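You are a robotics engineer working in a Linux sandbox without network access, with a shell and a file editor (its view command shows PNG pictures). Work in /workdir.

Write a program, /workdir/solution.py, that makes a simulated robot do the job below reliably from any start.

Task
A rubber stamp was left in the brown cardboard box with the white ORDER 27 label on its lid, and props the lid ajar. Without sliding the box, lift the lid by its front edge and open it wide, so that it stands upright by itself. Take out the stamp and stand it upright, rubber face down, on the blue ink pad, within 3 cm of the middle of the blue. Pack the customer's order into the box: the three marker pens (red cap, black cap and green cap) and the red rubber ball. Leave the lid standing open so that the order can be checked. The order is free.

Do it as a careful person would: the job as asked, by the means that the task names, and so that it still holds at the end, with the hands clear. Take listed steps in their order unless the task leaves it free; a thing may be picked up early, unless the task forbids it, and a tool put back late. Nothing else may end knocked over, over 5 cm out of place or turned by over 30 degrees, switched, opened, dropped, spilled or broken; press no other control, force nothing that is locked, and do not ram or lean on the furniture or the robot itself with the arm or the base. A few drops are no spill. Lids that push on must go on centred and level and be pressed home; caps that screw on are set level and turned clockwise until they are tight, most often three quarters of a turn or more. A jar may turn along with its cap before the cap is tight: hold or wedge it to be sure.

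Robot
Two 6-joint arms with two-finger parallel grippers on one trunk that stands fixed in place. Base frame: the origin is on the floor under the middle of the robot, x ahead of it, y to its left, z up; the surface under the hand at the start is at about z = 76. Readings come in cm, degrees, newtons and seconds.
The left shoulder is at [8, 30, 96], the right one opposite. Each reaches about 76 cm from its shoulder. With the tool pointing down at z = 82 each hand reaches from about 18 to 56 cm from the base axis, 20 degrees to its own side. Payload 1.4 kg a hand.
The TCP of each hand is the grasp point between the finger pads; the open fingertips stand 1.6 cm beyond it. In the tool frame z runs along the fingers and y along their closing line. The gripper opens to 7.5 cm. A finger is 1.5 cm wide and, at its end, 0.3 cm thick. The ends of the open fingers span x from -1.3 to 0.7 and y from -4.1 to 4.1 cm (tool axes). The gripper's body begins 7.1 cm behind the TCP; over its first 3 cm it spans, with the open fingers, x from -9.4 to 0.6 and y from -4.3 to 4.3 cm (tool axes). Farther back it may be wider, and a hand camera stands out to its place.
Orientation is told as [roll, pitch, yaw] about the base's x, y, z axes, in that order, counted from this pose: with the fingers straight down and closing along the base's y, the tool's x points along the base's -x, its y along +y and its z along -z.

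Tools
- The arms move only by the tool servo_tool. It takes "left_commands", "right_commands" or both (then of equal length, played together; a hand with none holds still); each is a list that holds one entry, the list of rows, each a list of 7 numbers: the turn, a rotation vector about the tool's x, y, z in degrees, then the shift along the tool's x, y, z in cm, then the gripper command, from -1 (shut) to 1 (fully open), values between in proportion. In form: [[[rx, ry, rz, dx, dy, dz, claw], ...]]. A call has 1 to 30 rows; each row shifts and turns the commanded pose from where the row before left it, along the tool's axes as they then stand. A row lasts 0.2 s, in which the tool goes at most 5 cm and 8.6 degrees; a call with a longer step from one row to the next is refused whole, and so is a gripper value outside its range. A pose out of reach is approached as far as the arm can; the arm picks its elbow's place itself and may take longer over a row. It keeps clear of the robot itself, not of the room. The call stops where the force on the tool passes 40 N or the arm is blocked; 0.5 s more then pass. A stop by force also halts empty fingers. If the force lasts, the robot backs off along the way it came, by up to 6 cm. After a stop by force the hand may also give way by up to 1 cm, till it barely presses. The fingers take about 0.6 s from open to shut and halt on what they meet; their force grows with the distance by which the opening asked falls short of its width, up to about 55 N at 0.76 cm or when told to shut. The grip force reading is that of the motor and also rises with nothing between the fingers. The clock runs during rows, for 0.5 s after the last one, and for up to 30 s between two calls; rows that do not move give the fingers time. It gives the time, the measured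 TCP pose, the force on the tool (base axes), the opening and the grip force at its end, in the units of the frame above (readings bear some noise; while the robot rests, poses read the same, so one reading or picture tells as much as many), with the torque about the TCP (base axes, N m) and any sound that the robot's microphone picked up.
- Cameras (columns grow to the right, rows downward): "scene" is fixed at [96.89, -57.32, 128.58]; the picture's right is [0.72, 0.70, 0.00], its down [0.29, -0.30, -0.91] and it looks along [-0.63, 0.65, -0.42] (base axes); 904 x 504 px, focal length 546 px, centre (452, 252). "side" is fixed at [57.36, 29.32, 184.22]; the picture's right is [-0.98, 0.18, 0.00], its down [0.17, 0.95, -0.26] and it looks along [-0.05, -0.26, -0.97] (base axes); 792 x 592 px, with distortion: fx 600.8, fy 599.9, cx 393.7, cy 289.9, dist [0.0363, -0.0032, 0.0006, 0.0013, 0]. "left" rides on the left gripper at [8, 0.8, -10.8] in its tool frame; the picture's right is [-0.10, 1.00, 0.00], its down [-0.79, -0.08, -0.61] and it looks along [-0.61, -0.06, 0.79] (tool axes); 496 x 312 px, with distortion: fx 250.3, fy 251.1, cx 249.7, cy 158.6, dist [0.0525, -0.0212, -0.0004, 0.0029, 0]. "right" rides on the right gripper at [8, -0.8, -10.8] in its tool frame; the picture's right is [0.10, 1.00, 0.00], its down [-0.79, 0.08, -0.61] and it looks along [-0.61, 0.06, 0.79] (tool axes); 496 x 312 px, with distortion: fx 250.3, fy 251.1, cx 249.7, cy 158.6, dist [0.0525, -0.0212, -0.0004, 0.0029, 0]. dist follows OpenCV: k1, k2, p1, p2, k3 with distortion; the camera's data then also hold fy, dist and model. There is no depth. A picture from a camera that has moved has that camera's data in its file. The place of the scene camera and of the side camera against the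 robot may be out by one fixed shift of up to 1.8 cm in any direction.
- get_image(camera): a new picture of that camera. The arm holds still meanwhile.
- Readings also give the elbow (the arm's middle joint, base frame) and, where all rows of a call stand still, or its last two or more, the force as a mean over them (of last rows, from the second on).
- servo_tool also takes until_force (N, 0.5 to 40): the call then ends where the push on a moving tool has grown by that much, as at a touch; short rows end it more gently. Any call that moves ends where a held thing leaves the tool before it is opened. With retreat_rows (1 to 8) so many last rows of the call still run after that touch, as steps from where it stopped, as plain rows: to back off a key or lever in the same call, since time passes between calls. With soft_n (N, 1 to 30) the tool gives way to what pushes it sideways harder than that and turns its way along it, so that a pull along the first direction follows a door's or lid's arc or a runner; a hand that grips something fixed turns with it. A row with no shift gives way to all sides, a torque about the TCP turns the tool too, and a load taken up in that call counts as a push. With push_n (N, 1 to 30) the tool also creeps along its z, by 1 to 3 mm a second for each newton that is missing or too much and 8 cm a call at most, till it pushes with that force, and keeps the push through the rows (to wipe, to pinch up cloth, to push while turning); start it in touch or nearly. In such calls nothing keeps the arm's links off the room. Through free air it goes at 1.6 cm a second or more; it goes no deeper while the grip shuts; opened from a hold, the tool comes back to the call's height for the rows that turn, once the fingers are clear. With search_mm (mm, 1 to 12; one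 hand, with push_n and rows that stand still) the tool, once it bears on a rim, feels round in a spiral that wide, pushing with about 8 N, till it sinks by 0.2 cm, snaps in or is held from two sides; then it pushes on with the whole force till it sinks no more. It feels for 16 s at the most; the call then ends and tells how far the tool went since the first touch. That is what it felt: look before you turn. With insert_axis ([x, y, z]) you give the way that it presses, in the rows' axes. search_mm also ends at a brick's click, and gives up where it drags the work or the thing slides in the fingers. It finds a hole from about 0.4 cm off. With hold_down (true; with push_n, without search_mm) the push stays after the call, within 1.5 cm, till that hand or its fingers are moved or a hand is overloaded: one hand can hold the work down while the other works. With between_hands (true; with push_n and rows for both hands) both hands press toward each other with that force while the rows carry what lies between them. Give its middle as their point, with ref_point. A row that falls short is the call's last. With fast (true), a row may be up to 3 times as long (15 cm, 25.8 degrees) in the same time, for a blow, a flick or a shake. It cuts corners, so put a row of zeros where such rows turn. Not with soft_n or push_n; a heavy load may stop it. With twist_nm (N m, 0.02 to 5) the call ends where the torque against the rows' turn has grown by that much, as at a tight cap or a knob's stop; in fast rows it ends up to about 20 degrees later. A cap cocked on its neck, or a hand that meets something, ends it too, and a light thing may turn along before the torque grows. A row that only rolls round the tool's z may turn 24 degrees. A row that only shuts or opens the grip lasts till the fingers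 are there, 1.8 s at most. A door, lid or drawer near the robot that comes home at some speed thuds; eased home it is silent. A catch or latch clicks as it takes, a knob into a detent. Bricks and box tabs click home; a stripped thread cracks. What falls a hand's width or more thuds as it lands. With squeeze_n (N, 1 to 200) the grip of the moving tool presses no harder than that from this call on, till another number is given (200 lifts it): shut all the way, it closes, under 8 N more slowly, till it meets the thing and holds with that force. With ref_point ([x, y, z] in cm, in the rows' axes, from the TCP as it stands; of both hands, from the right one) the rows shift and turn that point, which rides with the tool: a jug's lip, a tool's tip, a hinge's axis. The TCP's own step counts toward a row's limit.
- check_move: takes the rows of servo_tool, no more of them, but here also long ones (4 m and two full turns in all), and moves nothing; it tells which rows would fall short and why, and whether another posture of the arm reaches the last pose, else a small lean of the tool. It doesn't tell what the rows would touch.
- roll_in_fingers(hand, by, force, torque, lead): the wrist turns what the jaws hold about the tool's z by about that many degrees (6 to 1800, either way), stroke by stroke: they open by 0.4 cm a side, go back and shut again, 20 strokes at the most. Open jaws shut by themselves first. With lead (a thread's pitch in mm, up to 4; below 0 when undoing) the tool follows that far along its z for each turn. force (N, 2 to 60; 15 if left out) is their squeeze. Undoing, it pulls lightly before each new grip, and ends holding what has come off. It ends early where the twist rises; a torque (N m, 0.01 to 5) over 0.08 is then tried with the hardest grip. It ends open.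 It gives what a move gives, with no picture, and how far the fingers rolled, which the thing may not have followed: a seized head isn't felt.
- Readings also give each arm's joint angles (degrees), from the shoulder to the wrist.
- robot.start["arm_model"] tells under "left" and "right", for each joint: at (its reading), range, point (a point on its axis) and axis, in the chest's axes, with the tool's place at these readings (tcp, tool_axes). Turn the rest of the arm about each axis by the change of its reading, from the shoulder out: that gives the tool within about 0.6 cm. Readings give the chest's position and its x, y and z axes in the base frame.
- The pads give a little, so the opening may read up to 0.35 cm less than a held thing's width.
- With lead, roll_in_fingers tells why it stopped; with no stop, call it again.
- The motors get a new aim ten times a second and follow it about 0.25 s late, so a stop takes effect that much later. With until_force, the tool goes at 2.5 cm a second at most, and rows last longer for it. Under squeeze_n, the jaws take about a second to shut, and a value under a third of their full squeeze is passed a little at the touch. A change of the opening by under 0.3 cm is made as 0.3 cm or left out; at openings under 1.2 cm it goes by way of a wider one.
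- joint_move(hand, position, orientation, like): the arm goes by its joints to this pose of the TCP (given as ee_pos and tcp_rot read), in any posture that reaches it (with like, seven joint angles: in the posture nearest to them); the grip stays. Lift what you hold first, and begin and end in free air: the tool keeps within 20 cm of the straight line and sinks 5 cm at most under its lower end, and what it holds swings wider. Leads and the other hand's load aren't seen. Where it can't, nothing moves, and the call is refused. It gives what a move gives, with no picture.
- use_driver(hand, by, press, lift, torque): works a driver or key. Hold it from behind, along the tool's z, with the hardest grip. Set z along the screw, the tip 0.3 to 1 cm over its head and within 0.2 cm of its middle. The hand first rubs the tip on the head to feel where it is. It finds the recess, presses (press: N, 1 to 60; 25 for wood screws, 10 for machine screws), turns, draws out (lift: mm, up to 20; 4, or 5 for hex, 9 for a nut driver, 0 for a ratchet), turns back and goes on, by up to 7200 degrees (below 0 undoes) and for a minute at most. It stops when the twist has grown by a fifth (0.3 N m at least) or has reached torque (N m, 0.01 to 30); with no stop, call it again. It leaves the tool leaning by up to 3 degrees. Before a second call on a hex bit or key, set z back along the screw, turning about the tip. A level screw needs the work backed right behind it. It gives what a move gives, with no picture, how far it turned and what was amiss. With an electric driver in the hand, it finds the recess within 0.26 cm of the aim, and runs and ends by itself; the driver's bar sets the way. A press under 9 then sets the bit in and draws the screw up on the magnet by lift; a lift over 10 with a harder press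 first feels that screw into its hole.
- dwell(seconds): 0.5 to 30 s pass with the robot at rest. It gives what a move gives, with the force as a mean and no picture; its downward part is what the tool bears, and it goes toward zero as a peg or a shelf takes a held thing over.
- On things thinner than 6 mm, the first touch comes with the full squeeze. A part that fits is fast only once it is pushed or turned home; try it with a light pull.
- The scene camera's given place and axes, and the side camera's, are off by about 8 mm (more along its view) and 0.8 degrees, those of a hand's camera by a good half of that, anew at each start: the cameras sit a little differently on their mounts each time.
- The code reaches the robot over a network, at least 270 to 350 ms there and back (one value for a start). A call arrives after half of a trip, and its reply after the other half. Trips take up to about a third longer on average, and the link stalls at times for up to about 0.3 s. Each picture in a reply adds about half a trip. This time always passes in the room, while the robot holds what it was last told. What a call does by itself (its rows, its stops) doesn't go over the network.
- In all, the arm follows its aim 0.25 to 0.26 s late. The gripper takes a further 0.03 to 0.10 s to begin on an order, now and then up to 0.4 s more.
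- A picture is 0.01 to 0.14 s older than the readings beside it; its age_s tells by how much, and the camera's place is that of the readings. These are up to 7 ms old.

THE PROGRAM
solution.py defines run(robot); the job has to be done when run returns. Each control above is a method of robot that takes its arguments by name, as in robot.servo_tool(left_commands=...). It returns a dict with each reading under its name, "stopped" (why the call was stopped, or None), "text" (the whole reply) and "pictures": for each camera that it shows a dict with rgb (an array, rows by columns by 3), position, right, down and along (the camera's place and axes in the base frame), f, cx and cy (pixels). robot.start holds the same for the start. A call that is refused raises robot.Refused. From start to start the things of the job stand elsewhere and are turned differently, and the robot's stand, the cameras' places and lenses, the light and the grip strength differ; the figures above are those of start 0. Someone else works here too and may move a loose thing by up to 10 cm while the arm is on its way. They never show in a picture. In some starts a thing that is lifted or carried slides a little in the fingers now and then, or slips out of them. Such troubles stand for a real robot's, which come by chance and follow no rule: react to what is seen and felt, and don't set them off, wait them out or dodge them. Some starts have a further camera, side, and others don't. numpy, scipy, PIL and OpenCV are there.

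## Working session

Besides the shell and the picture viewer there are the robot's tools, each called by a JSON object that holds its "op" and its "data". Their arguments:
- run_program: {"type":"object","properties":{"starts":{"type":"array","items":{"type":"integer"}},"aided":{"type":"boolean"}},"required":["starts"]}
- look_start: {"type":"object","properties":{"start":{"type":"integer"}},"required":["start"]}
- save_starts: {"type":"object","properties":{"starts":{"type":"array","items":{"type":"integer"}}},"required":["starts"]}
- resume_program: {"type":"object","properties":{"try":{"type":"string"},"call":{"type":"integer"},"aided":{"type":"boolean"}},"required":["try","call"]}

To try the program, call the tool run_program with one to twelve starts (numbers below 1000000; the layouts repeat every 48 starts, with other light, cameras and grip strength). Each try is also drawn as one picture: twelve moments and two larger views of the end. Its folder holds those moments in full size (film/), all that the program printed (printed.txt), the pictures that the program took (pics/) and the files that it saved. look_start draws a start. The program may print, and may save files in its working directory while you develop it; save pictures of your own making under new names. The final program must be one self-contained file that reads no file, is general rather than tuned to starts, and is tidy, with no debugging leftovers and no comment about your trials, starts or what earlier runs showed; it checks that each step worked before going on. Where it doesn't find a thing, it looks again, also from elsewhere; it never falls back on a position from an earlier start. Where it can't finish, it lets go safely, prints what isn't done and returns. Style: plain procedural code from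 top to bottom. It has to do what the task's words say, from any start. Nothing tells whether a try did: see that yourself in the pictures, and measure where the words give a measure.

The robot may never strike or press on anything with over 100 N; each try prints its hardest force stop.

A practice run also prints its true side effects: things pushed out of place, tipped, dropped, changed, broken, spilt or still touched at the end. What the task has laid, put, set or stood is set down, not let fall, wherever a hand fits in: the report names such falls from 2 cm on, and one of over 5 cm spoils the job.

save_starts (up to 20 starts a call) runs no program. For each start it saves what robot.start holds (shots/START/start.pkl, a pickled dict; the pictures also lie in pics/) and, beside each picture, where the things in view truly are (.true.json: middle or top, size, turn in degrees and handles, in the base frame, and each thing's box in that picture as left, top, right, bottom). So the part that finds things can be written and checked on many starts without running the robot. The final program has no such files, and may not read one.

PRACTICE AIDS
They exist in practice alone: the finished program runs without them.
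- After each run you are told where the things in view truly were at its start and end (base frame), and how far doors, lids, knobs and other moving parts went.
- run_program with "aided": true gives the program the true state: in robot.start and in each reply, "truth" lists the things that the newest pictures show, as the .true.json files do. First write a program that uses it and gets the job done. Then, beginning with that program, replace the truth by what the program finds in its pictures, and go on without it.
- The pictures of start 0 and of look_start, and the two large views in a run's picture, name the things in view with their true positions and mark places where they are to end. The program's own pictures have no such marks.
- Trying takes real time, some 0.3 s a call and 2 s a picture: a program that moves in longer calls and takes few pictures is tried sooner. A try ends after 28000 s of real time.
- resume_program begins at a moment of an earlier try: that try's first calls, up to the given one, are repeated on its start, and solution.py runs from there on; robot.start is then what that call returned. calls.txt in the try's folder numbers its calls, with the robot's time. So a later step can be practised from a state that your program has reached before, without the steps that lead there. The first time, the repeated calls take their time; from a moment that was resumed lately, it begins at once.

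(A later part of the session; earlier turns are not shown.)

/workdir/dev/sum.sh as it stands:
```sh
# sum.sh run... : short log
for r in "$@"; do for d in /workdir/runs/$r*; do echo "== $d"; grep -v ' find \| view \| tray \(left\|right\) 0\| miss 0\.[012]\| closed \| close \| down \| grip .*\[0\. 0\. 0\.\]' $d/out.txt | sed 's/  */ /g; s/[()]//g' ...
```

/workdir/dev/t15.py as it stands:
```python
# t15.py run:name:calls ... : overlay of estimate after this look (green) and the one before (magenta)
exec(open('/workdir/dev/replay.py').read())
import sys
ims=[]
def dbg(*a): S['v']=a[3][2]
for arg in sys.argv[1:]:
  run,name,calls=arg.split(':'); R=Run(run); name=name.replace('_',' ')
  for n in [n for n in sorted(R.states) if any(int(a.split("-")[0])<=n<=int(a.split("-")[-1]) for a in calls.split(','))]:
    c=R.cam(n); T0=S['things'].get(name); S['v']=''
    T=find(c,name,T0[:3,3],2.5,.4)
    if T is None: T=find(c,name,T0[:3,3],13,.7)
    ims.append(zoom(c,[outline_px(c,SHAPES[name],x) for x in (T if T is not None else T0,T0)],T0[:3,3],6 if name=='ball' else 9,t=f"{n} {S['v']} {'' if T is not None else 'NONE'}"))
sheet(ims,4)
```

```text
truly, at the end (base frame, cm): box lid middle [82.6, -10.1, 87.6], turned to 96.5 degrees (shut 0.0, open 98.0); rubber stamp middle [55.2, 38.8, 81.3], turned -57.0 degrees; ink pad top [55.6, 38.9, 77.4], turned 124.0 degrees; marker pen middle [62.2, -11.4, 77.1], turned 0.0 degrees; order box tray top [64.9, -10.0, 76.2], turned 0.0 degrees; marker pen middle [62.8, -14.5, 77.1], turned -178.0 degrees; marker pen middle [61.7, -8.0, 77.1], turned 2.0 degrees; rubber ball middle [62.2, -3.8, 78.4], turned 64.0 degrees; ink pad middle [52.6, 36.9, 76.8], turned 124.0 degrees; box lid middle [51.9, -64.4, 93.6], turned to -0.0 degrees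 (shut 0.0, open 98.0); box lid middle [52.1, -65.3, 100.1], turned to -0.0 degrees (shut 0.0, open 98.0); takeaway box middle [51.7, -65.3, 98.2], turned 176.0 degrees; takeaway box middle [51.3, -63.4, 111.1], turned 176.0 degrees; box lid middle [52.0, -65.3, 87.2], turned to -0.0 degrees (shut 0.0, open 98.0); box lid middle [51.6, -63.4, 112.9], turned to -0.0 degrees (shut 0.0, open 98.0); box lid middle [51.8, -65.8, 106.5], turned to -0.0 degrees (shut 0.0, open 98.0)
truly, parts that move: box lid turns from 0 (shut) to 98 (open) degrees: 7.7 at the start, 7.7 to 7.7 on the way, 7.7 at the end; lid right flap turns from 73 (shut) to 0 (open) degrees: 0 at the start, 0 to 0 on the way, 0 at the end; lid right flap turns from 73 (shut) to 0 (open) degrees: 0 at the start, 0 to 0 on the way, 0 at the end; lid right back tab turns from 88 (shut) to 0 (open) degrees: 0 at the start, 0 to 0 on the way, 0 at the end; lid right back tab turns from 88 (shut) to 0 (open) degrees: 0 at the start, 0 to 0 on the way, 0 at the end; lid right corner tab turns from 85 (shut) to 0 (open) degrees: 0 at the start, 0 to 0 on the way, 0 at the end; lid right corner tab turns from 85 (shut) to 0 (open) degrees: 0 at the start, 0 to 0 on the way, 0 at the end; box lid turns from 0 (shut) to 98 (open) degrees: -0 at the start, -0 to -0 on the way, -0 at the end
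Setback: the fingers have missed the black pen
The lid stands open, the stamp is on the pad and the order is packed.

start 212: the program ran to its end; ended at 639 s after 243 calls; force stops 0; side effects: none; picture: runs/029_start212/film.png
truly, at the start (base frame, cm): box lid middle [65.3, -5.0, 82.3], turned to 7.7 degrees (shut 0.0, open 98.0); ink pad top [55.3, 36.8, 77.4], turned 85.0 degrees; marker pen middle [47.0, 17.0, 76.9], turned 0.0 degrees; marker pen middle [57.0, 19.0, 76.9], turned -115.0 degrees; marker pen middle [51.0, -25.0, 76.9], turned 0.0 degrees; rubber ball middle [42.1, 25.9, 78.2], turned -61.0 degrees; ink pad middle [51.7, 37.1, 76.8], turned 85.0 degrees; lid right flap middle [67.8, 30.9, 76.1], turned to 0.0 degrees (shut 73.0, open 0.0); lid right flap middle [68.3, 30.4, 76.3], turned to 0.0 degrees (shut 73.0, open 0.0); box lid middle [51.9, -59.4, 93.6], turned to -0.0 degrees (shut 0.0, open 98.0); takeaway box middle [51.6, -59.4, 91.8], turned 177.0 degrees; box lid middle [52.0, -60.3, 87.2], turned to -0.0 degrees (shut 0.0, open 98.0); box lid middle [52.2, -59.6, 80.8], turned to -0.0 degrees (shut 0.0, open 98.0); lid right corner tab middle [67.7, 17.3, 76.1], turned to 0.0 degrees (shut 85.0, open 0.0); takeaway box middle [51.7, -60.3, 85.3], turned 178.0 degrees; lid right corner tab middle [68.3, 16.8, 76.3], turned to 0.0 degrees (shut 85.0, open 0.0)
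truly, at the end (base frame, cm): box lid middle [82.0, -4.9, 88.0], turned to 92.5 degrees (shut 0.0, open 98.0); rubber stamp middle [55.5, 36.7, 81.3], turned -92.0 degrees; ink pad top [55.3, 36.8, 77.4], turned 85.0 degrees; marker pen middle [62.6, -6.2, 77.1], turned 0.0 degrees; order box tray top [65.2, -5.0, 76.2], turned 1.0 degrees; marker pen middle [62.9, -2.3, 77.1], turned 176.0 degrees; marker pen middle [63.7, -9.8, 77.1], turned -1.0 degrees; rubber ball middle [66.1, 1.1, 78.4], turned -73.0 degrees; ink pad middle [51.7, 37.1, 76.8], turned 85.0 degrees; box lid middle [51.9, -59.4, 93.6], turned to -0.0 degrees (shut 0.0, open 98.0); box lid middle [52.1, -60.3, 100.1], turned to -0.0 degrees (shut 0.0, open 98.0); takeaway box middle [51.6, -59.4, 91.8], turned 177.0 degrees; takeaway box middle [51.7, -60.3, 98.2], turned 176.0 degrees; takeaway box middle [51.3, -58.4, 111.1], turned 176.0 degrees; box lid middle [52.0, -60.3, 87.2], turned to -0.0 degrees (shut 0.0, open 98.0); box lid middle [51.8, -60.8, 106.5], turned to -0.0 degrees (shut 0.0, open 98.0)
truly, parts that move: box lid turns from 0 (shut) to 98 (open) degrees: 7.7 at the start, 7.7 to 7.7 on the way, 7.7 at the end; lid right flap turns from 73 (shut) to 0 (open) degrees: 0 at the start, 0 to 0 on the way, 0 at the end; lid right flap turns from 73 (shut) to 0 (open) degrees: 0 at the start, 0 to 0 on the way, 0 at the end; box lid turns from 0 (shut) to 98 (open) degrees: -0 at the start, -0 to -0 on the way, -0 at the end; box lid turns from 0 (shut) to 98 (open) degrees: -0 at the start, -0 to -0 on the way, -0 at the end; box lid turns from 0 (shut) to 98 (open) degrees: -0 at the start, -0 to -0 on the way, -0 at the end; lid right corner tab turns from 85 (shut) to 0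 (open) degrees: 0 at the start, 0 to 0 on the way, 0 at the end; lid right corner tab turns from 85 (shut) to 0 (open) degrees: 0 at the start, 0 to 0 on the way, 0 at the end
The lid stands open, the stamp is on the pad and the order is packed.

start 213: the program ran to its end; ended at 1046 s after 355 calls; force stops 0; side effects: none; picture: runs/029_start213/film.png
truly, at the start (base frame, cm): box lid middle [65.3, -10.0, 82.3], turned to 7.7 degrees (shut 0.0, open 98.0); ink pad top [57.5, 41.0, 77.4], turned 140.0 degrees; marker pen middle [47.0, 12.0, 76.9], turned 0.0 degrees; marker pen middle [57.0, 14.0, 76.9], turned -115.0 degrees; marker pen middle [51.0, -30.0, 76.9], turned 0.0 degrees; rubber ball middle [40.4, 29.8, 78.2], turned 79.0 degrees; ink pad middle [55.2, 38.2, 76.8], turned 140.0 degrees; lid right flap middle [67.8, 25.9, 76.1], turned to 0.0 degrees (shut 73.0, open 0.0); lid right flap middle [68.3, 25.4, 76.3], turned to 0.0 degrees (shut 73.0, open 0.0); order box middle [64.9, -10.0, 78.9], turned 0.0 degrees; lid right back tab middle [68.1, 40.7, 76.1], turned to 0.0 degrees (shut 88.0, open 0.0); lid right back tab middle [68.4, 40.2, 76.3], turned to 0.0 degrees (shut 88.0, open 0.0); lid right corner tab middle [67.7, 12.3, 76.1], turned to 0.0 degrees (shut 85.0, open 0.0); lid right corner tab middle [68.3, 11.8, 76.3], turned to 0.0 degrees (shut 85.0, open 0.0); box lid middle [51.9, -64.4, 93.6], turned to -0.0 degrees (shut 0.0, open 98.0); box lid middle [52.0, -65.3, 87.2], turned to -0.0 degrees (shut 0.0, open 98.0)
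truly, at the end (base frame, cm): box lid middle [81.5, -10.0, 88.1], turned to 91.1 degrees (shut 0.0, open 98.0); rubber stamp middle [58.0, 41.9, 81.3], turned -44.0 degrees; ink pad top [57.5, 41.0, 77.4], turned 141.0 degrees; marker pen middle [62.8, -14.7, 77.1], turned 0.0 degrees; order box tray top [65.0, -10.0, 76.2], turned 0.0 degrees; marker pen middle [62.6, -7.7, 77.1], turned -177.0 degrees; marker pen middle [63.1, -11.4, 77.1], turned 1.0 degrees; rubber ball middle [63.2, -3.8, 78.4], turned 77.0 degrees; ink pad middle [55.2, 38.2, 76.8], turned 141.0 degrees; box lid middle [51.9, -64.4, 93.6], turned to -0.0 degrees (shut 0.0, open 98.0); box lid middle [52.1, -65.3, 100.1], turned to -0.0 degrees (shut 0.0, open 98.0); takeaway box middle [51.3, -63.4, 111.1], turned 176.0 degrees; box lid middle [52.0, -65.3, 87.2], turned to -0.0 degrees (shut 0.0, open 98.0); box lid middle [51.6, -63.4, 112.9], turned to -0.0 degrees (shut 0.0, open 98.0); box lid middle [51.8, -65.8, 106.5], turned to -0.0 degrees (shut 0.0, open 98.0); box lid middle [52.2, -64.6, 80.8], turned to -0.0 degrees (shut 0.0, open 98.0)
truly, parts that move: box lid turns from 0 (shut) to 98 (open) degrees: 7.7 at the start, 7.7 to 91.3 on the way, 91.1 at the end; lid right flap turns from 73 (shut) to 0 (open) degrees: 0 at the start, 0 to 0 on the way, 0 at the end; lid right flap turns from 73 (shut) to 0 (open) degrees: 0 at the start, 0 to 0 on the way, 0 at the end; lid right back tab turns from 88 (shut) to 0 (open) degrees: 0 at the start, 0 to 0 on the way, 0 at the end; lid right back tab turns from 88 (shut) to 0 (open) degrees: 0 at the start, 0 to 0 on the way, 0 at the end; lid right corner tab turns from 85 (shut) to 0 (open) degrees: 0 at the start, 0 to 0 on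 the way, 0 at the end; lid right corner tab turns from 85 (shut) to 0 (open) degrees: 0 at the start, 0 to 0 on the way, 0 at the end; box lid turns from 0 (shut) to 98 (open) degrees: -0 at the start, -0 to -0 on the way, -0 at the end
Setback: the fingers have missed the stamp
Setback: the fingers have missed the stamp
The lid stands open, the stamp is on the pad and the order is packed.

start 215: the program ran to its end; ended at 673 s after 246 calls; force stops 0; side effects: none; picture: runs/029_start215/film.png
truly, at the start (base frame, cm): box lid middle [65.3, -10.0, 82.3], turned to 7.7 degrees (shut 0.0, open 98.0); ink pad top [51.3, 38.1, 77.4], turned 124.0 degrees; marker pen middle [47.0, 12.0, 76.9], turned 0.0 degrees; marker pen middle [57.0, 14.0, 76.9], turned -115.0 degrees; marker pen middle [51.0, -30.0, 76.9], turned 0.0 degrees; rubber ball middle [45.4, 22.1, 78.2], turned 39.0 degrees; ink pad middle [48.3, 36.1, 76.8], turned 124.0 degrees; lid right flap middle [67.8, 25.9, 76.1], turned to 0.0 degrees (shut 73.0, open 0.0); lid right flap middle [68.3, 25.4, 76.3], turned to 0.0 degrees (shut 73.0, open 0.0); order box middle [64.9, -10.0, 78.9], turned 0.0 degrees; lid right corner tab middle [67.7, 12.3, 76.1], turned to 0.0 degrees (shut 85.0, open 0.0); lid right corner tab middle [68.3, 11.8, 76.3], turned to 0.0 degrees (shut 85.0, open 0.0); box lid middle [51.9, -64.4, 93.6], turned to -0.0 degrees (shut 0.0, open 98.0); box lid middle [52.0, -65.3, 87.2], turned to -0.0 degrees (shut 0.0, open 98.0); box lid middle [52.2, -64.6, 80.8], turned to -0.0 degrees (shut 0.0, open 98.0); box lid middle [52.1, -65.3, 100.1], turned to -0.0 degrees (shut 0.0, open 98.0)
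truly, at the end (base frame, cm): box lid middle [81.4, -10.0, 88.1], turned to 90.4 degrees (shut 0.0, open 98.0); rubber stamp middle [50.8, 37.9, 81.3], turned -55.0 degrees; ink pad top [51.3, 38.1, 77.4], turned 124.0 degrees; marker pen middle [65.1, -10.9, 77.1], turned 2.0 degrees; order box tray top [65.0, -10.0, 76.2], turned 0.0 degrees; marker pen middle [65.4, -14.6, 77.1], turned -175.0 degrees; marker pen middle [62.0, -7.8, 77.1], turned -3.0 degrees; rubber ball middle [62.8, -4.1, 78.4], turned 32.0 degrees; ink pad middle [48.3, 36.1, 76.8], turned 124.0 degrees; box lid middle [51.9, -64.4, 93.6], turned to -0.0 degrees (shut 0.0, open 98.0); box lid middle [52.1, -65.3, 100.1], turned to -0.0 degrees (shut 0.0, open 98.0); takeaway box middle [51.7, -65.3, 98.2], turned 176.0 degrees; takeaway box middle [51.3, -63.4, 111.1], turned 176.0 degrees; box lid middle [52.0, -65.3, 87.2], turned to -0.0 degrees (shut 0.0, open 98.0); box lid middle [51.6, -63.4, 112.9], turned to -0.0 degrees (shut 0.0, open 98.0); box lid middle [51.8, -65.8, 106.5], turned to -0.0 degrees (shut 0.0, open 98.0)
truly, parts that move: box lid turns from 0 (shut) to 98 (open) degrees: 7.7 at the start, 7.7 to 7.7 on the way, 7.7 at the end; lid right flap turns from 73 (shut) to 0 (open) degrees: 0 at the start, 0 to 0 on the way, 0 at the end; lid right flap turns from 73 (shut) to 0 (open) degrees: 0 at the start, 0 to 0 on the way, 0 at the end; lid right corner tab turns from 85 (shut) to 0 (open) degrees: 0 at the start, 0 to 0 on the way, 0 at the end; lid right corner tab turns from 85 (shut) to 0 (open) degrees: 0 at the start, 0 to 0 on the way, 0 at the end; box lid turns from 0 (shut) to 98 (open) degrees: -0 at the start, -0 to -0 on the way, -0 at the end; box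 lid turns from 0 (shut) to 98 (open) degrees: -0 at the start, -0 to -0 on the way, -0 at the end; box lid turns from 0 (shut) to 98 (open) degrees: -0 at the start, -0 to -0 on the way, -0 at the end
The lid stands open, the stamp is on the pad and the order is packed.

start 216: the program ran to its end; ended at 674 s after 246 calls; force stops 0; side effects: none; picture: runs/029_start216/film.png
truly, at the start (base frame, cm): box lid middle [65.3, -15.0, 82.3], turned to 7.7 degrees (shut 0.0, open 98.0); ink pad top [59.2, 26.0, 77.4], turned 78.0 degrees; marker pen middle [47.0, 7.0, 76.9], turned 0.0 degrees; marker pen middle [57.0, 9.0, 76.9], turned -115.0 degrees; marker pen middle [51.0, -35.0, 76.9], turned 0.0 degrees; rubber ball middle [41.0, 14.5, 78.2], turned -167.0 degrees; ink pad middle [55.7, 26.8, 76.8], turned 78.0 degrees; order box middle [64.9, -15.0, 78.9], turned 0.0 degrees; lid right back tab middle [68.1, 35.7, 76.1], turned to 0.0 degrees (shut 88.0, open 0.0); lid right back tab middle [68.4, 35.2, 76.3], turned to 0.0 degrees (shut 88.0, open 0.0); lid right flap middle [67.8, 20.9, 76.1], turned to 0.0 degrees (shut 73.0, open 0.0); lid right flap middle [68.3, 20.4, 76.3], turned to 0.0 degrees (shut 73.0, open 0.0); tray right flap middle [69.0, 51.0, 76.3], turned to -0.0 degrees (shut 90.0, open 0.0); lid right corner tab middle [67.7, 7.3, 76.1], turned to 0.0 degrees (shut 85.0, open 0.0); tray right flap middle [68.8, 51.5, 76.1], turned to 0.0 degrees (shut 90.0, open 0.0); lid right corner tab middle [68.3, 6.8, 76.3], turned to 0.0 degrees (shut 85.0, open 0.0)
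truly, at the end (base frame, cm): box lid middle [81.4, -14.9, 88.1], turned to 90.5 degrees (shut 0.0, open 98.0); rubber stamp middle [59.2, 26.4, 81.3], turned -101.0 degrees; ink pad top [59.2, 26.0, 77.4], turned 78.0 degrees; marker pen middle [63.0, -20.0, 77.1], turned -2.0 degrees; order box tray top [65.0, -15.1, 76.2], turned 1.0 degrees; marker pen middle [64.4, -16.1, 77.1], turned 177.0 degrees; marker pen middle [64.0, -12.8, 77.1], turned -3.0 degrees; rubber ball middle [60.9, -8.7, 78.4], turned -172.0 degrees; ink pad middle [55.7, 26.8, 76.8], turned 78.0 degrees; order box middle [64.9, -15.1, 78.9], turned 1.0 degrees; box lid middle [51.9, -69.4, 93.6], turned to -0.0 degrees (shut 0.0, open 98.0); box lid middle [52.1, -70.3, 100.1], turned to -0.0 degrees (shut 0.0, open 98.0)
truly, parts that move: box lid turns from 0 (shut) to 98 (open) degrees: 7.7 at the start, 7.7 to 94.7 on the way, 90.5 at the end; lid right back tab turns from 88 (shut) to 0 (open) degrees: 0 at the start, 0 to 0 on the way, 0 at the end; lid right back tab turns from 88 (shut) to 0 (open) degrees: 0 at the start, 0 to 0 on the way, 0 at the end; lid right flap turns from 73 (shut) to 0 (open) degrees: 0 at the start, 0 to 0 on the way, 0 at the end; lid right flap turns from 73 (shut) to 0 (open) degrees: 0 at the start, 0 to 0 on the way, 0 at the end; tray right flap turns from 90 (shut) to 0 (open) degrees: -0 at the start, -0 to -0 on the way, -0 at the end; lid right corner tab turns from 85 (shut) to 0 (open) degrees: 0 at the start, 0 to 0 on the way, 0 at the end; tray right flap turns from 90 (shut) to 0 (open) degrees: 0 at the start, 0 to 0 on the way, 0 at the end
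The lid stands open, the stamp is on the pad and the order is packed.

start 218: the program ran to its end; ended at 725 s after 276 calls; force stops 0; side effects: none; picture: runs/029_start218/film.png
truly, at the start (base frame, cm): box lid middle [65.3, -15.0, 82.3], turned to 7.7 degrees (shut 0.0, open 98.0); ink pad top [48.6, 29.5, 77.4], turned -108.0 degrees; marker pen middle [47.0, 7.0, 76.9], turned 0.0 degrees; marker pen middle [57.0, 9.0, 76.9], turned -115.0 degrees; marker pen middle [51.0, -35.0, 76.9], turned 0.0 degrees; rubber ball middle [39.6, 15.2, 78.2], turned 8.0 degrees; ink pad middle [52.0, 28.4, 76.8], turned -108.0 degrees; order box middle [64.9, -15.0, 78.9], turned 0.0 degrees; lid right back tab middle [68.1, 35.7, 76.1], turned to 0.0 degrees (shut 88.0, open 0.0); lid right back tab middle [68.4, 35.2, 76.3], turned to 0.0 degrees (shut 88.0, open 0.0); lid right flap middle [67.8, 20.9, 76.1], turned to 0.0 degrees (shut 73.0, open 0.0); lid right flap middle [68.3, 20.4, 76.3], turned to 0.0 degrees (shut 73.0, open 0.0); lid right corner tab middle [67.7, 7.3, 76.1], turned to 0.0 degrees (shut 85.0, open 0.0); tray right flap middle [69.0, 51.0, 76.3], turned to -0.0 degrees (shut 90.0, open 0.0); tray right flap middle [68.8, 51.5, 76.1], turned to 0.0 degrees (shut 90.0, open 0.0); lid right corner tab middle [68.3, 6.8, 76.3], turned to 0.0 degrees (shut 85.0, open 0.0)
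truly, at the end (base frame, cm): box lid middle [82.5, -14.9, 87.7], turned to 95.3 degrees (shut 0.0, open 98.0); rubber stamp middle [48.5, 29.4, 81.3], turned -102.0 degrees; ink pad top [48.6, 29.5, 77.4], turned -108.0 degrees; marker pen middle [63.9, -16.2, 77.1], turned 1.0 degrees; order box tray top [65.1, -15.0, 76.2], turned 0.0 degrees; marker pen middle [61.6, -19.9, 77.1], turned -178.0 degrees; marker pen middle [63.0, -12.9, 77.1], turned -1.0 degrees; rubber ball middle [62.5, -9.0, 78.4], turned 36.0 degrees; ink pad middle [52.0, 28.4, 76.8], turned -108.0 degrees; order box middle [65.1, -15.0, 78.9], turned 0.0 degrees; box lid middle [51.9, -69.4, 93.6], turned to -0.0 degrees (shut 0.0, open 98.0)
truly, parts that move: box lid turns from 0 (shut) to 98 (open) degrees: 7.7 at the start, 7.7 to 96.7 on the way, 95.3 at the end; lid right back tab turns from 88 (shut) to 0 (open) degrees: 0 at the start, 0 to 0 on the way, 0 at the end; lid right back tab turns from 88 (shut) to 0 (open) degrees: 0 at the start, 0 to 0 on the way, 0 at the end; lid right flap turns from 73 (shut) to 0 (open) degrees: 0 at the start, 0 to 0 on the way, 0 at the end; lid right flap turns from 73 (shut) to 0 (open) degrees: 0 at the start, 0 to 0 on the way, 0 at the end; lid right corner tab turns from 85 (shut) to 0 (open) degrees: 0 at the start, 0 to 0 on the way, 0 at the end; tray right flap turns from 90 (shut) to 0 (open) degrees: -0 at the start, -0 to -0 on the way, -0 at the end; tray right flap turns from 90 (shut) to 0 (open) degrees: 0 at the start, 0 to 0 on the way, 0 at the end
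The lid stands open, the stamp is on the pad and the order is packed.

start 223: the program ran to its end; ended at 615 s after 219 calls; force stops 0; side effects: none; picture: runs/029_start223/film.png
truly, at the start (base frame, cm): box lid middle [65.3, -10.0, 82.3], turned to 7.7 degrees (shut 0.0, open 98.0); ink pad top [60.5, 37.4, 77.4], turned 85.0 degrees; marker pen middle [47.0, 12.0, 76.9], turned 0.0 degrees; marker pen middle [57.0, 14.0, 76.9], turned -115.0 degrees; marker pen middle [51.0, -30.0, 76.9], turned 0.0 degrees; rubber ball middle [43.6, 35.1, 78.2], turned -6.0 degrees; ink pad middle [56.9, 37.7, 76.8], turned 85.0 degrees; lid right flap middle [67.8, 25.9, 76.1], turned to 0.0 degrees (shut 73.0, open 0.0); lid right flap middle [68.3, 25.4, 76.3], turned to 0.0 degrees (shut 73.0, open 0.0); order box middle [64.9, -10.0, 78.9], turned 0.0 degrees; lid right back tab middle [68.1, 40.7, 76.1], turned to 0.0 degrees (shut 88.0, open 0.0); lid right back tab middle [68.4, 40.2, 76.3], turned to 0.0 degrees (shut 88.0, open 0.0); lid right corner tab middle [67.7, 12.3, 76.1], turned to 0.0 degrees (shut 85.0, open 0.0); lid right corner tab middle [68.3, 11.8, 76.3], turned to 0.0 degrees (shut 85.0, open 0.0); box lid middle [51.9, -64.4, 93.6], turned to -0.0 degrees (shut 0.0, open 98.0); takeaway box middle [51.6, -64.4, 91.8], turned 177.0 degrees
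truly, at the end (base frame, cm): box lid middle [82.7, -10.0, 87.6], turned to 96.4 degrees (shut 0.0, open 98.0); rubber stamp middle [60.7, 37.3, 81.3], turned -92.0 degrees; ink pad top [60.5, 37.4, 77.4], turned 85.0 degrees; marker pen middle [62.4, -11.1, 77.1], turned 1.0 degrees; order box tray top [65.0, -10.0, 76.2], turned 0.0 degrees; marker pen middle [66.0, -14.6, 77.1], turned -174.0 degrees; marker pen middle [62.9, -8.0, 77.1], turned -3.0 degrees; rubber ball middle [63.3, -3.4, 78.4], turned -134.0 degrees; ink pad middle [56.9, 37.7, 76.8], turned 85.0 degrees; box lid middle [51.9, -64.4, 93.6], turned to -0.0 degrees (shut 0.0, open 98.0); box lid middle [52.1, -65.3, 100.1], turned to -0.0 degrees (shut 0.0, open 98.0); takeaway box middle [51.6, -64.4, 91.8], turned 177.0 degrees; takeaway box middle [51.7, -65.3, 98.2], turned 176.0 degrees; takeaway box middle [51.3, -63.4, 111.1], turned 176.0 degrees; box lid middle [52.0, -65.3, 87.2], turned to -0.0 degrees (shut 0.0, open 98.0); box lid middle [51.6, -63.4, 112.9], turned to -0.0 degrees (shut 0.0, open 98.0)
truly, parts that move: box lid turns from 0 (shut) to 98 (open) degrees: 7.7 at the start, 7.7 to 7.7 on the way, 7.7 at the end; lid right flap turns from 73 (shut) to 0 (open) degrees: 0 at the start, 0 to 0 on the way, 0 at the end; lid right flap turns from 73 (shut) to 0 (open) degrees: 0 at the start, 0 to 0 on the way, 0 at the end; lid right back tab turns from 88 (shut) to 0 (open) degrees: 0 at the start, 0 to 0 on the way, 0 at the end; lid right back tab turns from 88 (shut) to 0 (open) degrees: 0 at the start, 0 to 0 on the way, 0 at the end; lid right corner tab turns from 85 (shut) to 0 (open) degrees: 0 at the start, 0 to 0 on the way, 0 at the end; lid right corner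 tab turns from 85 (shut) to 0 (open) degrees: 0 at the start, 0 to 0 on the way, 0 at the end; box lid turns from 0 (shut) to 98 (open) degrees: -0 at the start, -0 to -0 on the way, -0 at the end
The lid stands open, the stamp is on the pad and the order is packed.

start 199: the program ran to its end; ended at 557 s after 218 calls; force stops 0; side effects: none; picture: runs/029_start199/film.png
truly, at the start (base frame, cm): box lid middle [55.3, -10.0, 82.3], turned to 7.7 degrees (shut 0.0, open 98.0); ink pad top [44.8, 36.4, 77.4], turned -164.0 degrees; marker pen middle [37.0, 12.0, 76.9], turned 0.0 degrees; marker pen middle [47.0, 14.0, 76.9], turned -115.0 degrees; marker pen middle [41.0, -30.0, 76.9], turned 0.0 degrees; rubber ball middle [31.8, 27.6, 78.2], turned 1.0 degrees; ink pad middle [45.8, 32.9, 76.8], turned -164.0 degrees; lid right flap middle [57.8, 25.9, 76.1], turned to 0.0 degrees (shut 73.0, open 0.0); lid right flap middle [58.3, 25.4, 76.3], turned to 0.0 degrees (shut 73.0, open 0.0); lid right back tab middle [58.4, 40.2, 76.3], turned to 0.0 degrees (shut 88.0, open 0.0); lid right back tab middle [58.1, 40.7, 76.1], turned to 0.0 degrees (shut 88.0, open 0.0); order box middle [54.9, -10.0, 78.9], turned 0.0 degrees; lid right corner tab middle [57.7, 12.3, 76.1], turned to 0.0 degrees (shut 85.0, open 0.0); lid right corner tab middle [58.3, 11.8, 76.3], turned to 0.0 degrees (shut 85.0, open 0.0); tray right flap middle [59.0, 56.0, 76.3], turned to -0.0 degrees (shut 90.0, open 0.0); tray right flap middle [58.8, 56.5, 76.1], turned to 0.0 degrees (shut 90.0, open 0.0)
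truly, at the end (base frame, cm): box lid middle [72.4, -10.0, 87.6], turned to 95.8 degrees (shut 0.0, open 98.0); rubber stamp middle [44.5, 35.8, 81.3], turned 14.0 degrees; ink pad top [44.8, 36.4, 77.4], turned -164.0 degrees; marker pen middle [54.1, -14.8, 77.1], turned 0.0 degrees; order box tray top [54.9, -10.0, 76.2], turned 0.0 degrees; marker pen middle [53.2, -10.9, 77.1], turned 178.0 degrees; marker pen middle [58.3, -8.0, 77.1], turned 6.0 degrees; rubber ball middle [51.7, -4.4, 78.4], turned 9.0 degrees; ink pad middle [45.8, 32.9, 76.8], turned -164.0 degrees; box lid middle [41.9, -64.4, 93.6], turned to -0.0 degrees (shut 0.0, open 98.0); box lid middle [42.1, -65.3, 100.1], turned to -0.0 degrees (shut 0.0, open 98.0); box lid middle [42.0, -65.3, 87.2], turned to -0.0 degrees (shut 0.0, open 98.0); order box middle [54.9, -10.0, 78.9], turned 0.0 degrees; box lid middle [41.6, -63.4, 112.9], turned to -0.0 degrees (shut 0.0, open 98.0); lid right back tab middle [58.1, 40.7, 76.1], turned to 0.0 degrees (shut 88.0, open 0.0); lid right back tab middle [58.4, 40.2, 76.3], turned to 0.0 degrees (shut 88.0, open 0.0)
truly, parts that move: box lid turns from 0 (shut) to 98 (open) degrees: 7.7 at the start, 7.7 to 97 on the way, 95.8 at the end; lid right flap turns from 73 (shut) to 0 (open) degrees: 0 at the start, 0 to 0 on the way, 0 at the end; lid right flap turns from 73 (shut) to 0 (open) degrees: 0 at the start, 0 to 0 on the way, 0 at the end; lid right back tab turns from 88 (shut) to 0 (open) degrees: 0 at the start, 0 to 0 on the way, 0 at the end; lid right back tab turns from 88 (shut) to 0 (open) degrees: 0 at the start, 0 to 0 on the way, 0 at the end; lid right corner tab turns from 85 (shut) to 0 (open) degrees: 0 at the start, 0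 to 0 on the way, 0 at the end; lid right corner tab turns from 85 (shut) to 0 (open) degrees: 0 at the start, 0 to 0 on the way, 0 at the end; tray right flap turns from 90 (shut) to 0 (open) degrees: -0 at the start, -0 to -0 on the way, -0 at the end
The lid stands open, the stamp is on the pad and the order is packed.

start 196: the program ran to its end; ended at 536 s after 208 calls; force stops 0; side effects: none; picture: runs/029_start196/film.png
truly, at the start (base frame, cm): box lid middle [55.3, -15.0, 82.3], turned to 7.7 degrees (shut 0.0, open 98.0); ink pad top [39.7, 34.8, 77.4], turned -136.0 degrees; marker pen middle [37.0, 7.0, 76.9], turned 0.0 degrees; marker pen middle [47.0, 9.0, 76.9], turned -115.0 degrees; marker pen middle [41.0, -35.0, 76.9], turned 0.0 degrees; rubber ball middle [38.8, 15.9, 78.2], turned -161.0 degrees; ink pad middle [42.2, 32.2, 76.8], turned -136.0 degrees; order box middle [54.9, -15.0, 78.9], turned 0.0 degrees; lid right back tab middle [58.1, 35.7, 76.1], turned to 0.0 degrees (shut 88.0, open 0.0); lid right back tab middle [58.4, 35.2, 76.3], turned to 0.0 degrees (shut 88.0, open 0.0); lid right flap middle [57.8, 20.9, 76.1], turned to 0.0 degrees (shut 73.0, open 0.0); lid right flap middle [58.3, 20.4, 76.3], turned to 0.0 degrees (shut 73.0, open 0.0); tray right flap middle [59.0, 51.0, 76.3], turned to -0.0 degrees (shut 90.0, open 0.0); tray right flap middle [58.8, 51.5, 76.1], turned to 0.0 degrees (shut 90.0, open 0.0); lid right corner tab middle [57.7, 7.3, 76.1], turned to 0.0 degrees (shut 85.0, open 0.0); lid right corner tab middle [58.3, 6.8, 76.3], turned to 0.0 degrees (shut 85.0, open 0.0)
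truly, at the end (base frame, cm): box lid middle [72.6, -15.0, 87.6], turned to 96.3 degrees (shut 0.0, open 98.0); rubber stamp middle [39.3, 35.2, 81.3], turned 41.0 degrees; ink pad top [39.7, 34.8, 77.4], turned -135.0 degrees; marker pen middle [52.3, -16.3, 77.1], turned -2.0 degrees; order box tray top [55.0, -15.0, 76.2], turned 0.0 degrees; marker pen middle [58.4, -12.4, 77.1], turned -180.0 degrees; marker pen middle [52.7, -20.0, 77.1], turned 5.0 degrees; rubber ball middle [51.0, -9.1, 78.4], turned -132.0 degrees; ink pad middle [42.2, 32.2, 76.8], turned -135.0 degrees; order box middle [55.0, -15.0, 78.9], turned 0.0 degrees; lid right back tab middle [58.1, 35.7, 76.1], turned to 0.0 degrees (shut 88.0, open 0.0); lid right back tab middle [58.4, 35.2, 76.3], turned to 0.0 degrees (shut 88.0, open 0.0); box lid middle [41.9, -69.4, 93.6], turned to -0.0 degrees (shut 0.0, open 98.0); tray right flap middle [59.0, 51.0, 76.3], turned to -0.0 degrees (shut 90.0, open 0.0); tray right flap middle [58.8, 51.5, 76.1], turned to 0.0 degrees (shut 90.0, open 0.0); box lid middle [42.1, -70.3, 100.1], turned to -0.0 degrees (shut 0.0, open 98.0)
truly, parts that move: box lid turns from 0 (shut) to 98 (open) degrees: 7.7 at the start, 7.7 to 97.1 on the way, 96.3 at the end; lid right back tab turns from 88 (shut) to 0 (open) degrees: 0 at the start, 0 to 0 on the way, 0 at the end; lid right back tab turns from 88 (shut) to 0 (open) degrees: 0 at the start, 0 to 0 on the way, 0 at the end; lid right flap turns from 73 (shut) to 0 (open) degrees: 0 at the start, 0 to 0 on the way, 0 at the end; lid right flap turns from 73 (shut) to 0 (open) degrees: 0 at the start, 0 to 0 on the way, 0 at the end; tray right flap turns from 90 (shut) to 0 (open) degrees: -0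 at the start, -0 to -0 on the way, -0 at the end; tray right flap turns from 90 (shut) to 0 (open) degrees: 0 at the start, 0 to 0 on the way, 0 at the end; lid right corner tab turns from 85 (shut) to 0 (open) degrees: 0 at the start, 0 to 0 on the way, 0 at the end
The lid stands open, the stamp is on the pad and the order is packed.
```

```bash
cd /workdir; grep -h 'hooked' runs/029_start*/out.txt | sed 's/.*hooked//' | tr '\n' ' '; echo; for s in 213 206 210; do echo == $s; grep -n -B6 -A1 -i 'setback' runs/029_start$s/out.txt | sed 's/  */ /g; s/[()]//g' | cut -c1-125; done; grep -n -A8 '^def attempt' src/*.py
```

```text
 [-0.09  0.02  0.13]  [-0.09 -0.01  0.22]  [ 0.03 -0.03  0.12]  [-0.   -0.03  0.12]  [0.1  0.04 0.39]  [-0.02 -0.05  0.03]  [-0.    0.05  0.11]  [0.14 0.12 0.24]  [0.02 0.   0.33]  [ 0.01 -0.09  0.32]  [-0.01  0.05  0.2 ]  [-0.1  -0.01 -0.17] 
== 213
== 206
== 210
src/a_geom.py:29:def attempt(step, *arguments):
src/a_geom.py-30-    """Do a step; returns whether it worked."""
src/a_geom.py-31-    try:
src/a_geom.py-32-        step(*arguments)
src/a_geom.py-33-    except Trouble as trouble:
src/a_geom.py-34-        print('Setback:', trouble)
src/a_geom.py-35-        dbg('TROUBLE', step.__name__, trouble)
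src/a_geom.py-36-        return False
src/a_geom.py-37-    return True
```

```bash
cd /workdir; for s in 213 206 210; do echo == $s; grep -v 'find \(ball\|pad\|red\|green\)' runs/029_start$s/out.txt | grep -B7 -A1 'TROUBLE' | sed 's/  */ /g; s/[()]//g' | cut -c1-115; done
```

```text
== 213
[115 340s] find stamp left [59.8 48.4 77.5] -137 [1.4 1. 0.81 0.7 ]
[119 349s] find stamp left [57.7 46.6 82.2] -140 [1.61 1. 0.92 0.87]
[119 349s] plan stamp left pad 3.78 6.0 tilt 30.48
[121 356s] find stamp left [59.7 47.8 77.5] -133 [1.38 0.84 0.96 0.49]
[123 361s] find stamp left [60.5 49. 77.5] -137 [1.15 1. 0.71 0.26]
[124 365s] at [-0.05 0.01 -0.05]
[125 368s] closed 0.0 13.6 tips 4.6
[125 368s] TROUBLE see_to the fingers have missed the stamp
[134 387s] find stamp left [60. 48.5 77.5] -136 [1.53 1. 0.92 0.75]
--
[141 410s] find stamp left [59.3 48. 77.5] -148 [1.3 1. 0.77 0.5 ]
[145 421s] find stamp left [57.5 46.4 82.2] -149 [1.57 1. 0.91 0.75]
[145 421s] plan stamp left pad 3.26 6.0 tilt 23.97
[147 428s] find stamp left [60. 48.2 77.5] -150 [1.47 1. 0.86 0.75]
[150 434s] find stamp left [59.9 48.5 77.5] -148 [1.39 1. 0.78 0.75]
[151 439s] at [0.12 0.02 0.15]
[152 442s] closed 0.0 17.8 tips 4.69
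[152 442s] TROUBLE see_to the fingers have missed the stamp
[160 458s] find black pen left [54.7 14.2 76.9] -119 [1.74 1. 1. 1. ]
== 206
[109 320s] grip stamp 2.98 [0.2 0.2 0. ] [1.54 0.75 1. 1. ] [1.48 0.69 0.97 1. ]
[113 329s] down [0.06 0.05 0. ]
[119 340s] find stamp left [55.2 26.1 83.6] -20 [1.74 1. 1. 1. ]
[121 346s] find stamp left [55. 25.7 83.6] -18 [1.75 0.96 1. 1. ]
[122 353s] plan ball right tray 13.02 7.0 tilt 53.18
[132 395s] at [ 0.05 -0.11 0. ]
[133 399s] closed 4.05 16.7 tips 0.58
[133 399s] TROUBLE see_to a pose is out of reach of the right arm
[135 400s] grip ball 4.05 [-0.8 -0.2 0. ] [1.37 0.5 0.99 1. ] [1.23 0.46 0.74 1. ]
== 210
[172 496s] find black pen right [57.6 14.4 76.9] -116 [1.64 1. 0.9 1. ]
[172 496s] plan black pen left tray 20.84 3.2 tilt 44.63
[175 516s] find black pen left [56.9 13.9 76.9] -116 [1.71 1. 0.97 1. ]
[177 524s] find black pen left [57.1 13.9 76.9] -116 [1.65 1. 0.91 1. ]
[181 530s] find black pen left [57.1 16.4 76.9] -117 [1.36 0.75 0.38 1. ]
[183 535s] at [0.03 0.02 0.08]
[185 539s] closed 0.03 0.2 tips -0.27
[185 539s] TROUBLE see_to the fingers have missed the black pen
[194 561s] find black pen left [57.8 17.2 76.9] -167 [1.02 1. 0.51 0.47]
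```

```bash
cd /workdir; grep 'stamp\|TROUBLE\|closed\|down\|pad' runs/029_start213/out.txt | sed 's/  */ /g; s/[()]//g' | cut -c1-105 | sed -n '3,200p' | grep -v 'find pad' | head -75; python dev/t15.py 029_start213:stamp:105-150 
```

```text
[60 164s] find stamp right [62.6 -9.6 82.4] -92 [1.65 1. 1. 0.87]
[62 168s] find stamp right [62.8 -9.7 82.4] -92 [1.69 1. 0.99 0.9 ]
[63 176s] plan stamp left pad 11.76 6.0 tilt 66.78
[66 194s] find stamp left [ 62.6 -10. 82.4] -93 [1.72 1. 0.98 1. ]
[68 200s] find stamp left [ 62.9 -10.2 82.4] -95 [1.67 0.55 0.93 0.45]
[70 205s] find stamp left [62.8 -9.8 82.4] -95 [1.71 0. 0. 0.45]
[74 215s] find stamp left [62.6 -9.9 82.4] -90 [1.71 1. 1. 0.94]
[74 215s] plan stamp left pad 11.25 6.0 tilt 67.22
[76 232s] find stamp left [ 62.6 -10. 82.4] -89 [1.73 0.47 0.98 0.45]
[78 237s] find stamp left [62.3 -9.7 82.4] -92 [1.71 0. 0. 0.45]
[80 242s] closed 2.99 38.1 tips 5.16
[82 246s] grip stamp 2.99 [0. 0.6 3. ] [1.46 0.76 0.93 0.93] [1.22 0.7 0.76 0.67]
[82 246s] place stamp pad 4.17 [-38.52 -19.49 51.16 7.54] tilt 70.43
[85 257s] grip stamp 2.99 [-0.2 0. 0. ] [1.47 0.73 0.93 1. ] [1.39 0.76 0.97 0.64]
[90 267s] down [0.27 0.01 0.24]
[96 279s] find stamp left [57.6 44.2 83.6] 155 [1.5 1. 0.98 0.5 ]
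[99 289s] find stamp left [60.1 47.8 77.5] -130 [1.68 1. 0.98 1. ]
[101 297s] find stamp left [60.1 48.3 77.5] -131 [1.44 1. 0.87 0.5 ]
[103 302s] find stamp left [59.9 48.2 77.5] 167 [1.58 1. 0.95 0.82]
[105 308s] find stamp left [60. 48.5 77.5] 163 [1.66 1. 0.92 1. ]
[106 315s] plan stamp left bench 50.9 6.0 tilt 34.71
[108 323s] find stamp left [60. 48.4 77.5] 158 [1.23 0.81 0.79 0. ]
[110 328s] find stamp left [58.2 46. 82.2] -146 [1.46 1. 0.85 0.74]
[110 328s] plan stamp left pad 3.45 6.0 tilt 25.99
[112 334s] find stamp left [57.1 45.6 82.2] -140 [1.51 0.86 0.77 0.75]
[115 340s] find stamp left [59.8 48.4 77.5] -137 [1.4 1. 0.81 0.7 ]
[119 349s] find stamp left [57.7 46.6 82.2] -140 [1.61 1. 0.92 0.87]
[119 349s] plan stamp left pad 3.78 6.0 tilt 30.48
[121 356s] find stamp left [59.7 47.8 77.5] -133 [1.38 0.84 0.96 0.49]
[123 361s] find stamp left [60.5 49. 77.5] -137 [1.15 1. 0.71 0.26]
[125 368s] closed 0.0 13.6 tips 4.6
[125 368s] TROUBLE see_to the fingers have missed the stamp
[134 387s] find stamp left [60. 48.5 77.5] -136 [1.53 1. 0.92 0.75]
[136 393s] find stamp left [58.1 45.9 82.2] -142 [1.58 1. 0.92 0.88]
[137 401s] plan stamp left pad 3.85 6.0 tilt 26.33
[139 406s] find stamp left [56.7 45.7 82.2] -147 [1.39 0.86 0.74 0.5 ]
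[141 410s] find stamp left [59.3 48. 77.5] -148 [1.3 1. 0.77 0.5 ]
[145 421s] find stamp left [57.5 46.4 82.2] -149 [1.57 1. 0.91 0.75]
[145 421s] plan stamp left pad 3.26 6.0 tilt 23.97
[147 428s] find stamp left [60. 48.2 77.5] -150 [1.47 1. 0.86 0.75]
[150 434s] find stamp left [59.9 48.5 77.5] -148 [1.39 1. 0.78 0.75]
[152 442s] closed 0.0 17.8 tips 4.69
[152 442s] TROUBLE see_to the fingers have missed the stamp
[172 510s] closed 4.09 19.2 tips 0.67
[180 530s] down [0.11 0.07 0.02]
[200 588s] closed 1.57 28.3 tips -0.05
[208 606s] down [0.07 0.05 0.2 ]
[228 679s] closed 1.67 28.6 tips -0.13
[236 698s] down [0.14 0.08 0.19]
[252 737s] closed 1.57 26.3 tips -0.06
[259 753s] down [-0.29 -0.22 -0.15]
[268 776s] find stamp left [60.3 48.2 77.5] 154 [1.5 1. 0.93 0.62]
[270 782s] find stamp left [60.1 48. 77.5] 153 [1.72 1. 0.99 0.98]
[271 789s] plan stamp left bench 29.28 6.0 tilt 39.68
[273 798s] find stamp left [60. 48.4 77.5] 150 [1.11 0.86 0.75 0. ]
[275 803s] find stamp left [58.8 45.6 82.2] -107 [1.5 1. 0.89 0.75]
[275 803s] plan stamp left pad 3.57 6.0 tilt 29.0
[277 810s] find stamp left [60.3 48. 77.5] 155 [1.52 0.94 0.95 0.75]
[279 815s] find stamp left [60. 48.6 77.5] 160 [1.58 1. 0.88 1. ]
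[279 815s] plan stamp left bench 33.62 6.0 tilt 38.07
[281 827s] find stamp left [60.5 48.8 77.5] 154 [1.13 1. 0.75 0. ]
[283 833s] find stamp left [58.9 46.1 82.2] -101 [1.56 1. 0.9 0.88]
[283 833s] plan stamp left pad 3.64 6.0 tilt 30.87
[285 841s] find stamp left [59.9 48.1 77.5] 163 [1.65 1. 0.95 1. ]
[287 848s] find stamp left [60.1 48.1 77.5] 160 [1.68 1. 0.94 1. ]
[287 848s] plan stamp left bench 29.13 6.0 tilt 41.65
[289 861s] find stamp left [60.5 48.9 77.5] 159 [0.94 1. 0.66 0. ]
[291 866s] find stamp left [59.8 48.5 77.5] 153 [1.55 1. 0.98 0.5 ]
[291 866s] plan stamp left bench 26.77 6.0 tilt 33.42
[293 875s] find stamp left [60.7 49.2 77.5] 156 [1.18 1. 0.79 0. ]
[293 875s] find stamp left [60.7 49.2 77.5] 156 [1.18 1. 0.79 0. ]
[295 880s] find stamp left [60.5 50.1 77.5] 150 [0.87 1. 0.65 0. ]
[297 886s] closed 2.99 40.3 tips 0.45
[299 889s] grip stamp 2.99 [-0.2 -0.4 15. ] [0.95 0.88 0.98 0. ] [0.43 0.61 0.49 0. ]
[299 889s] place stamp bench 14.16 [-28.42 -29.08 16.35 1.41] tilt 33.28
```

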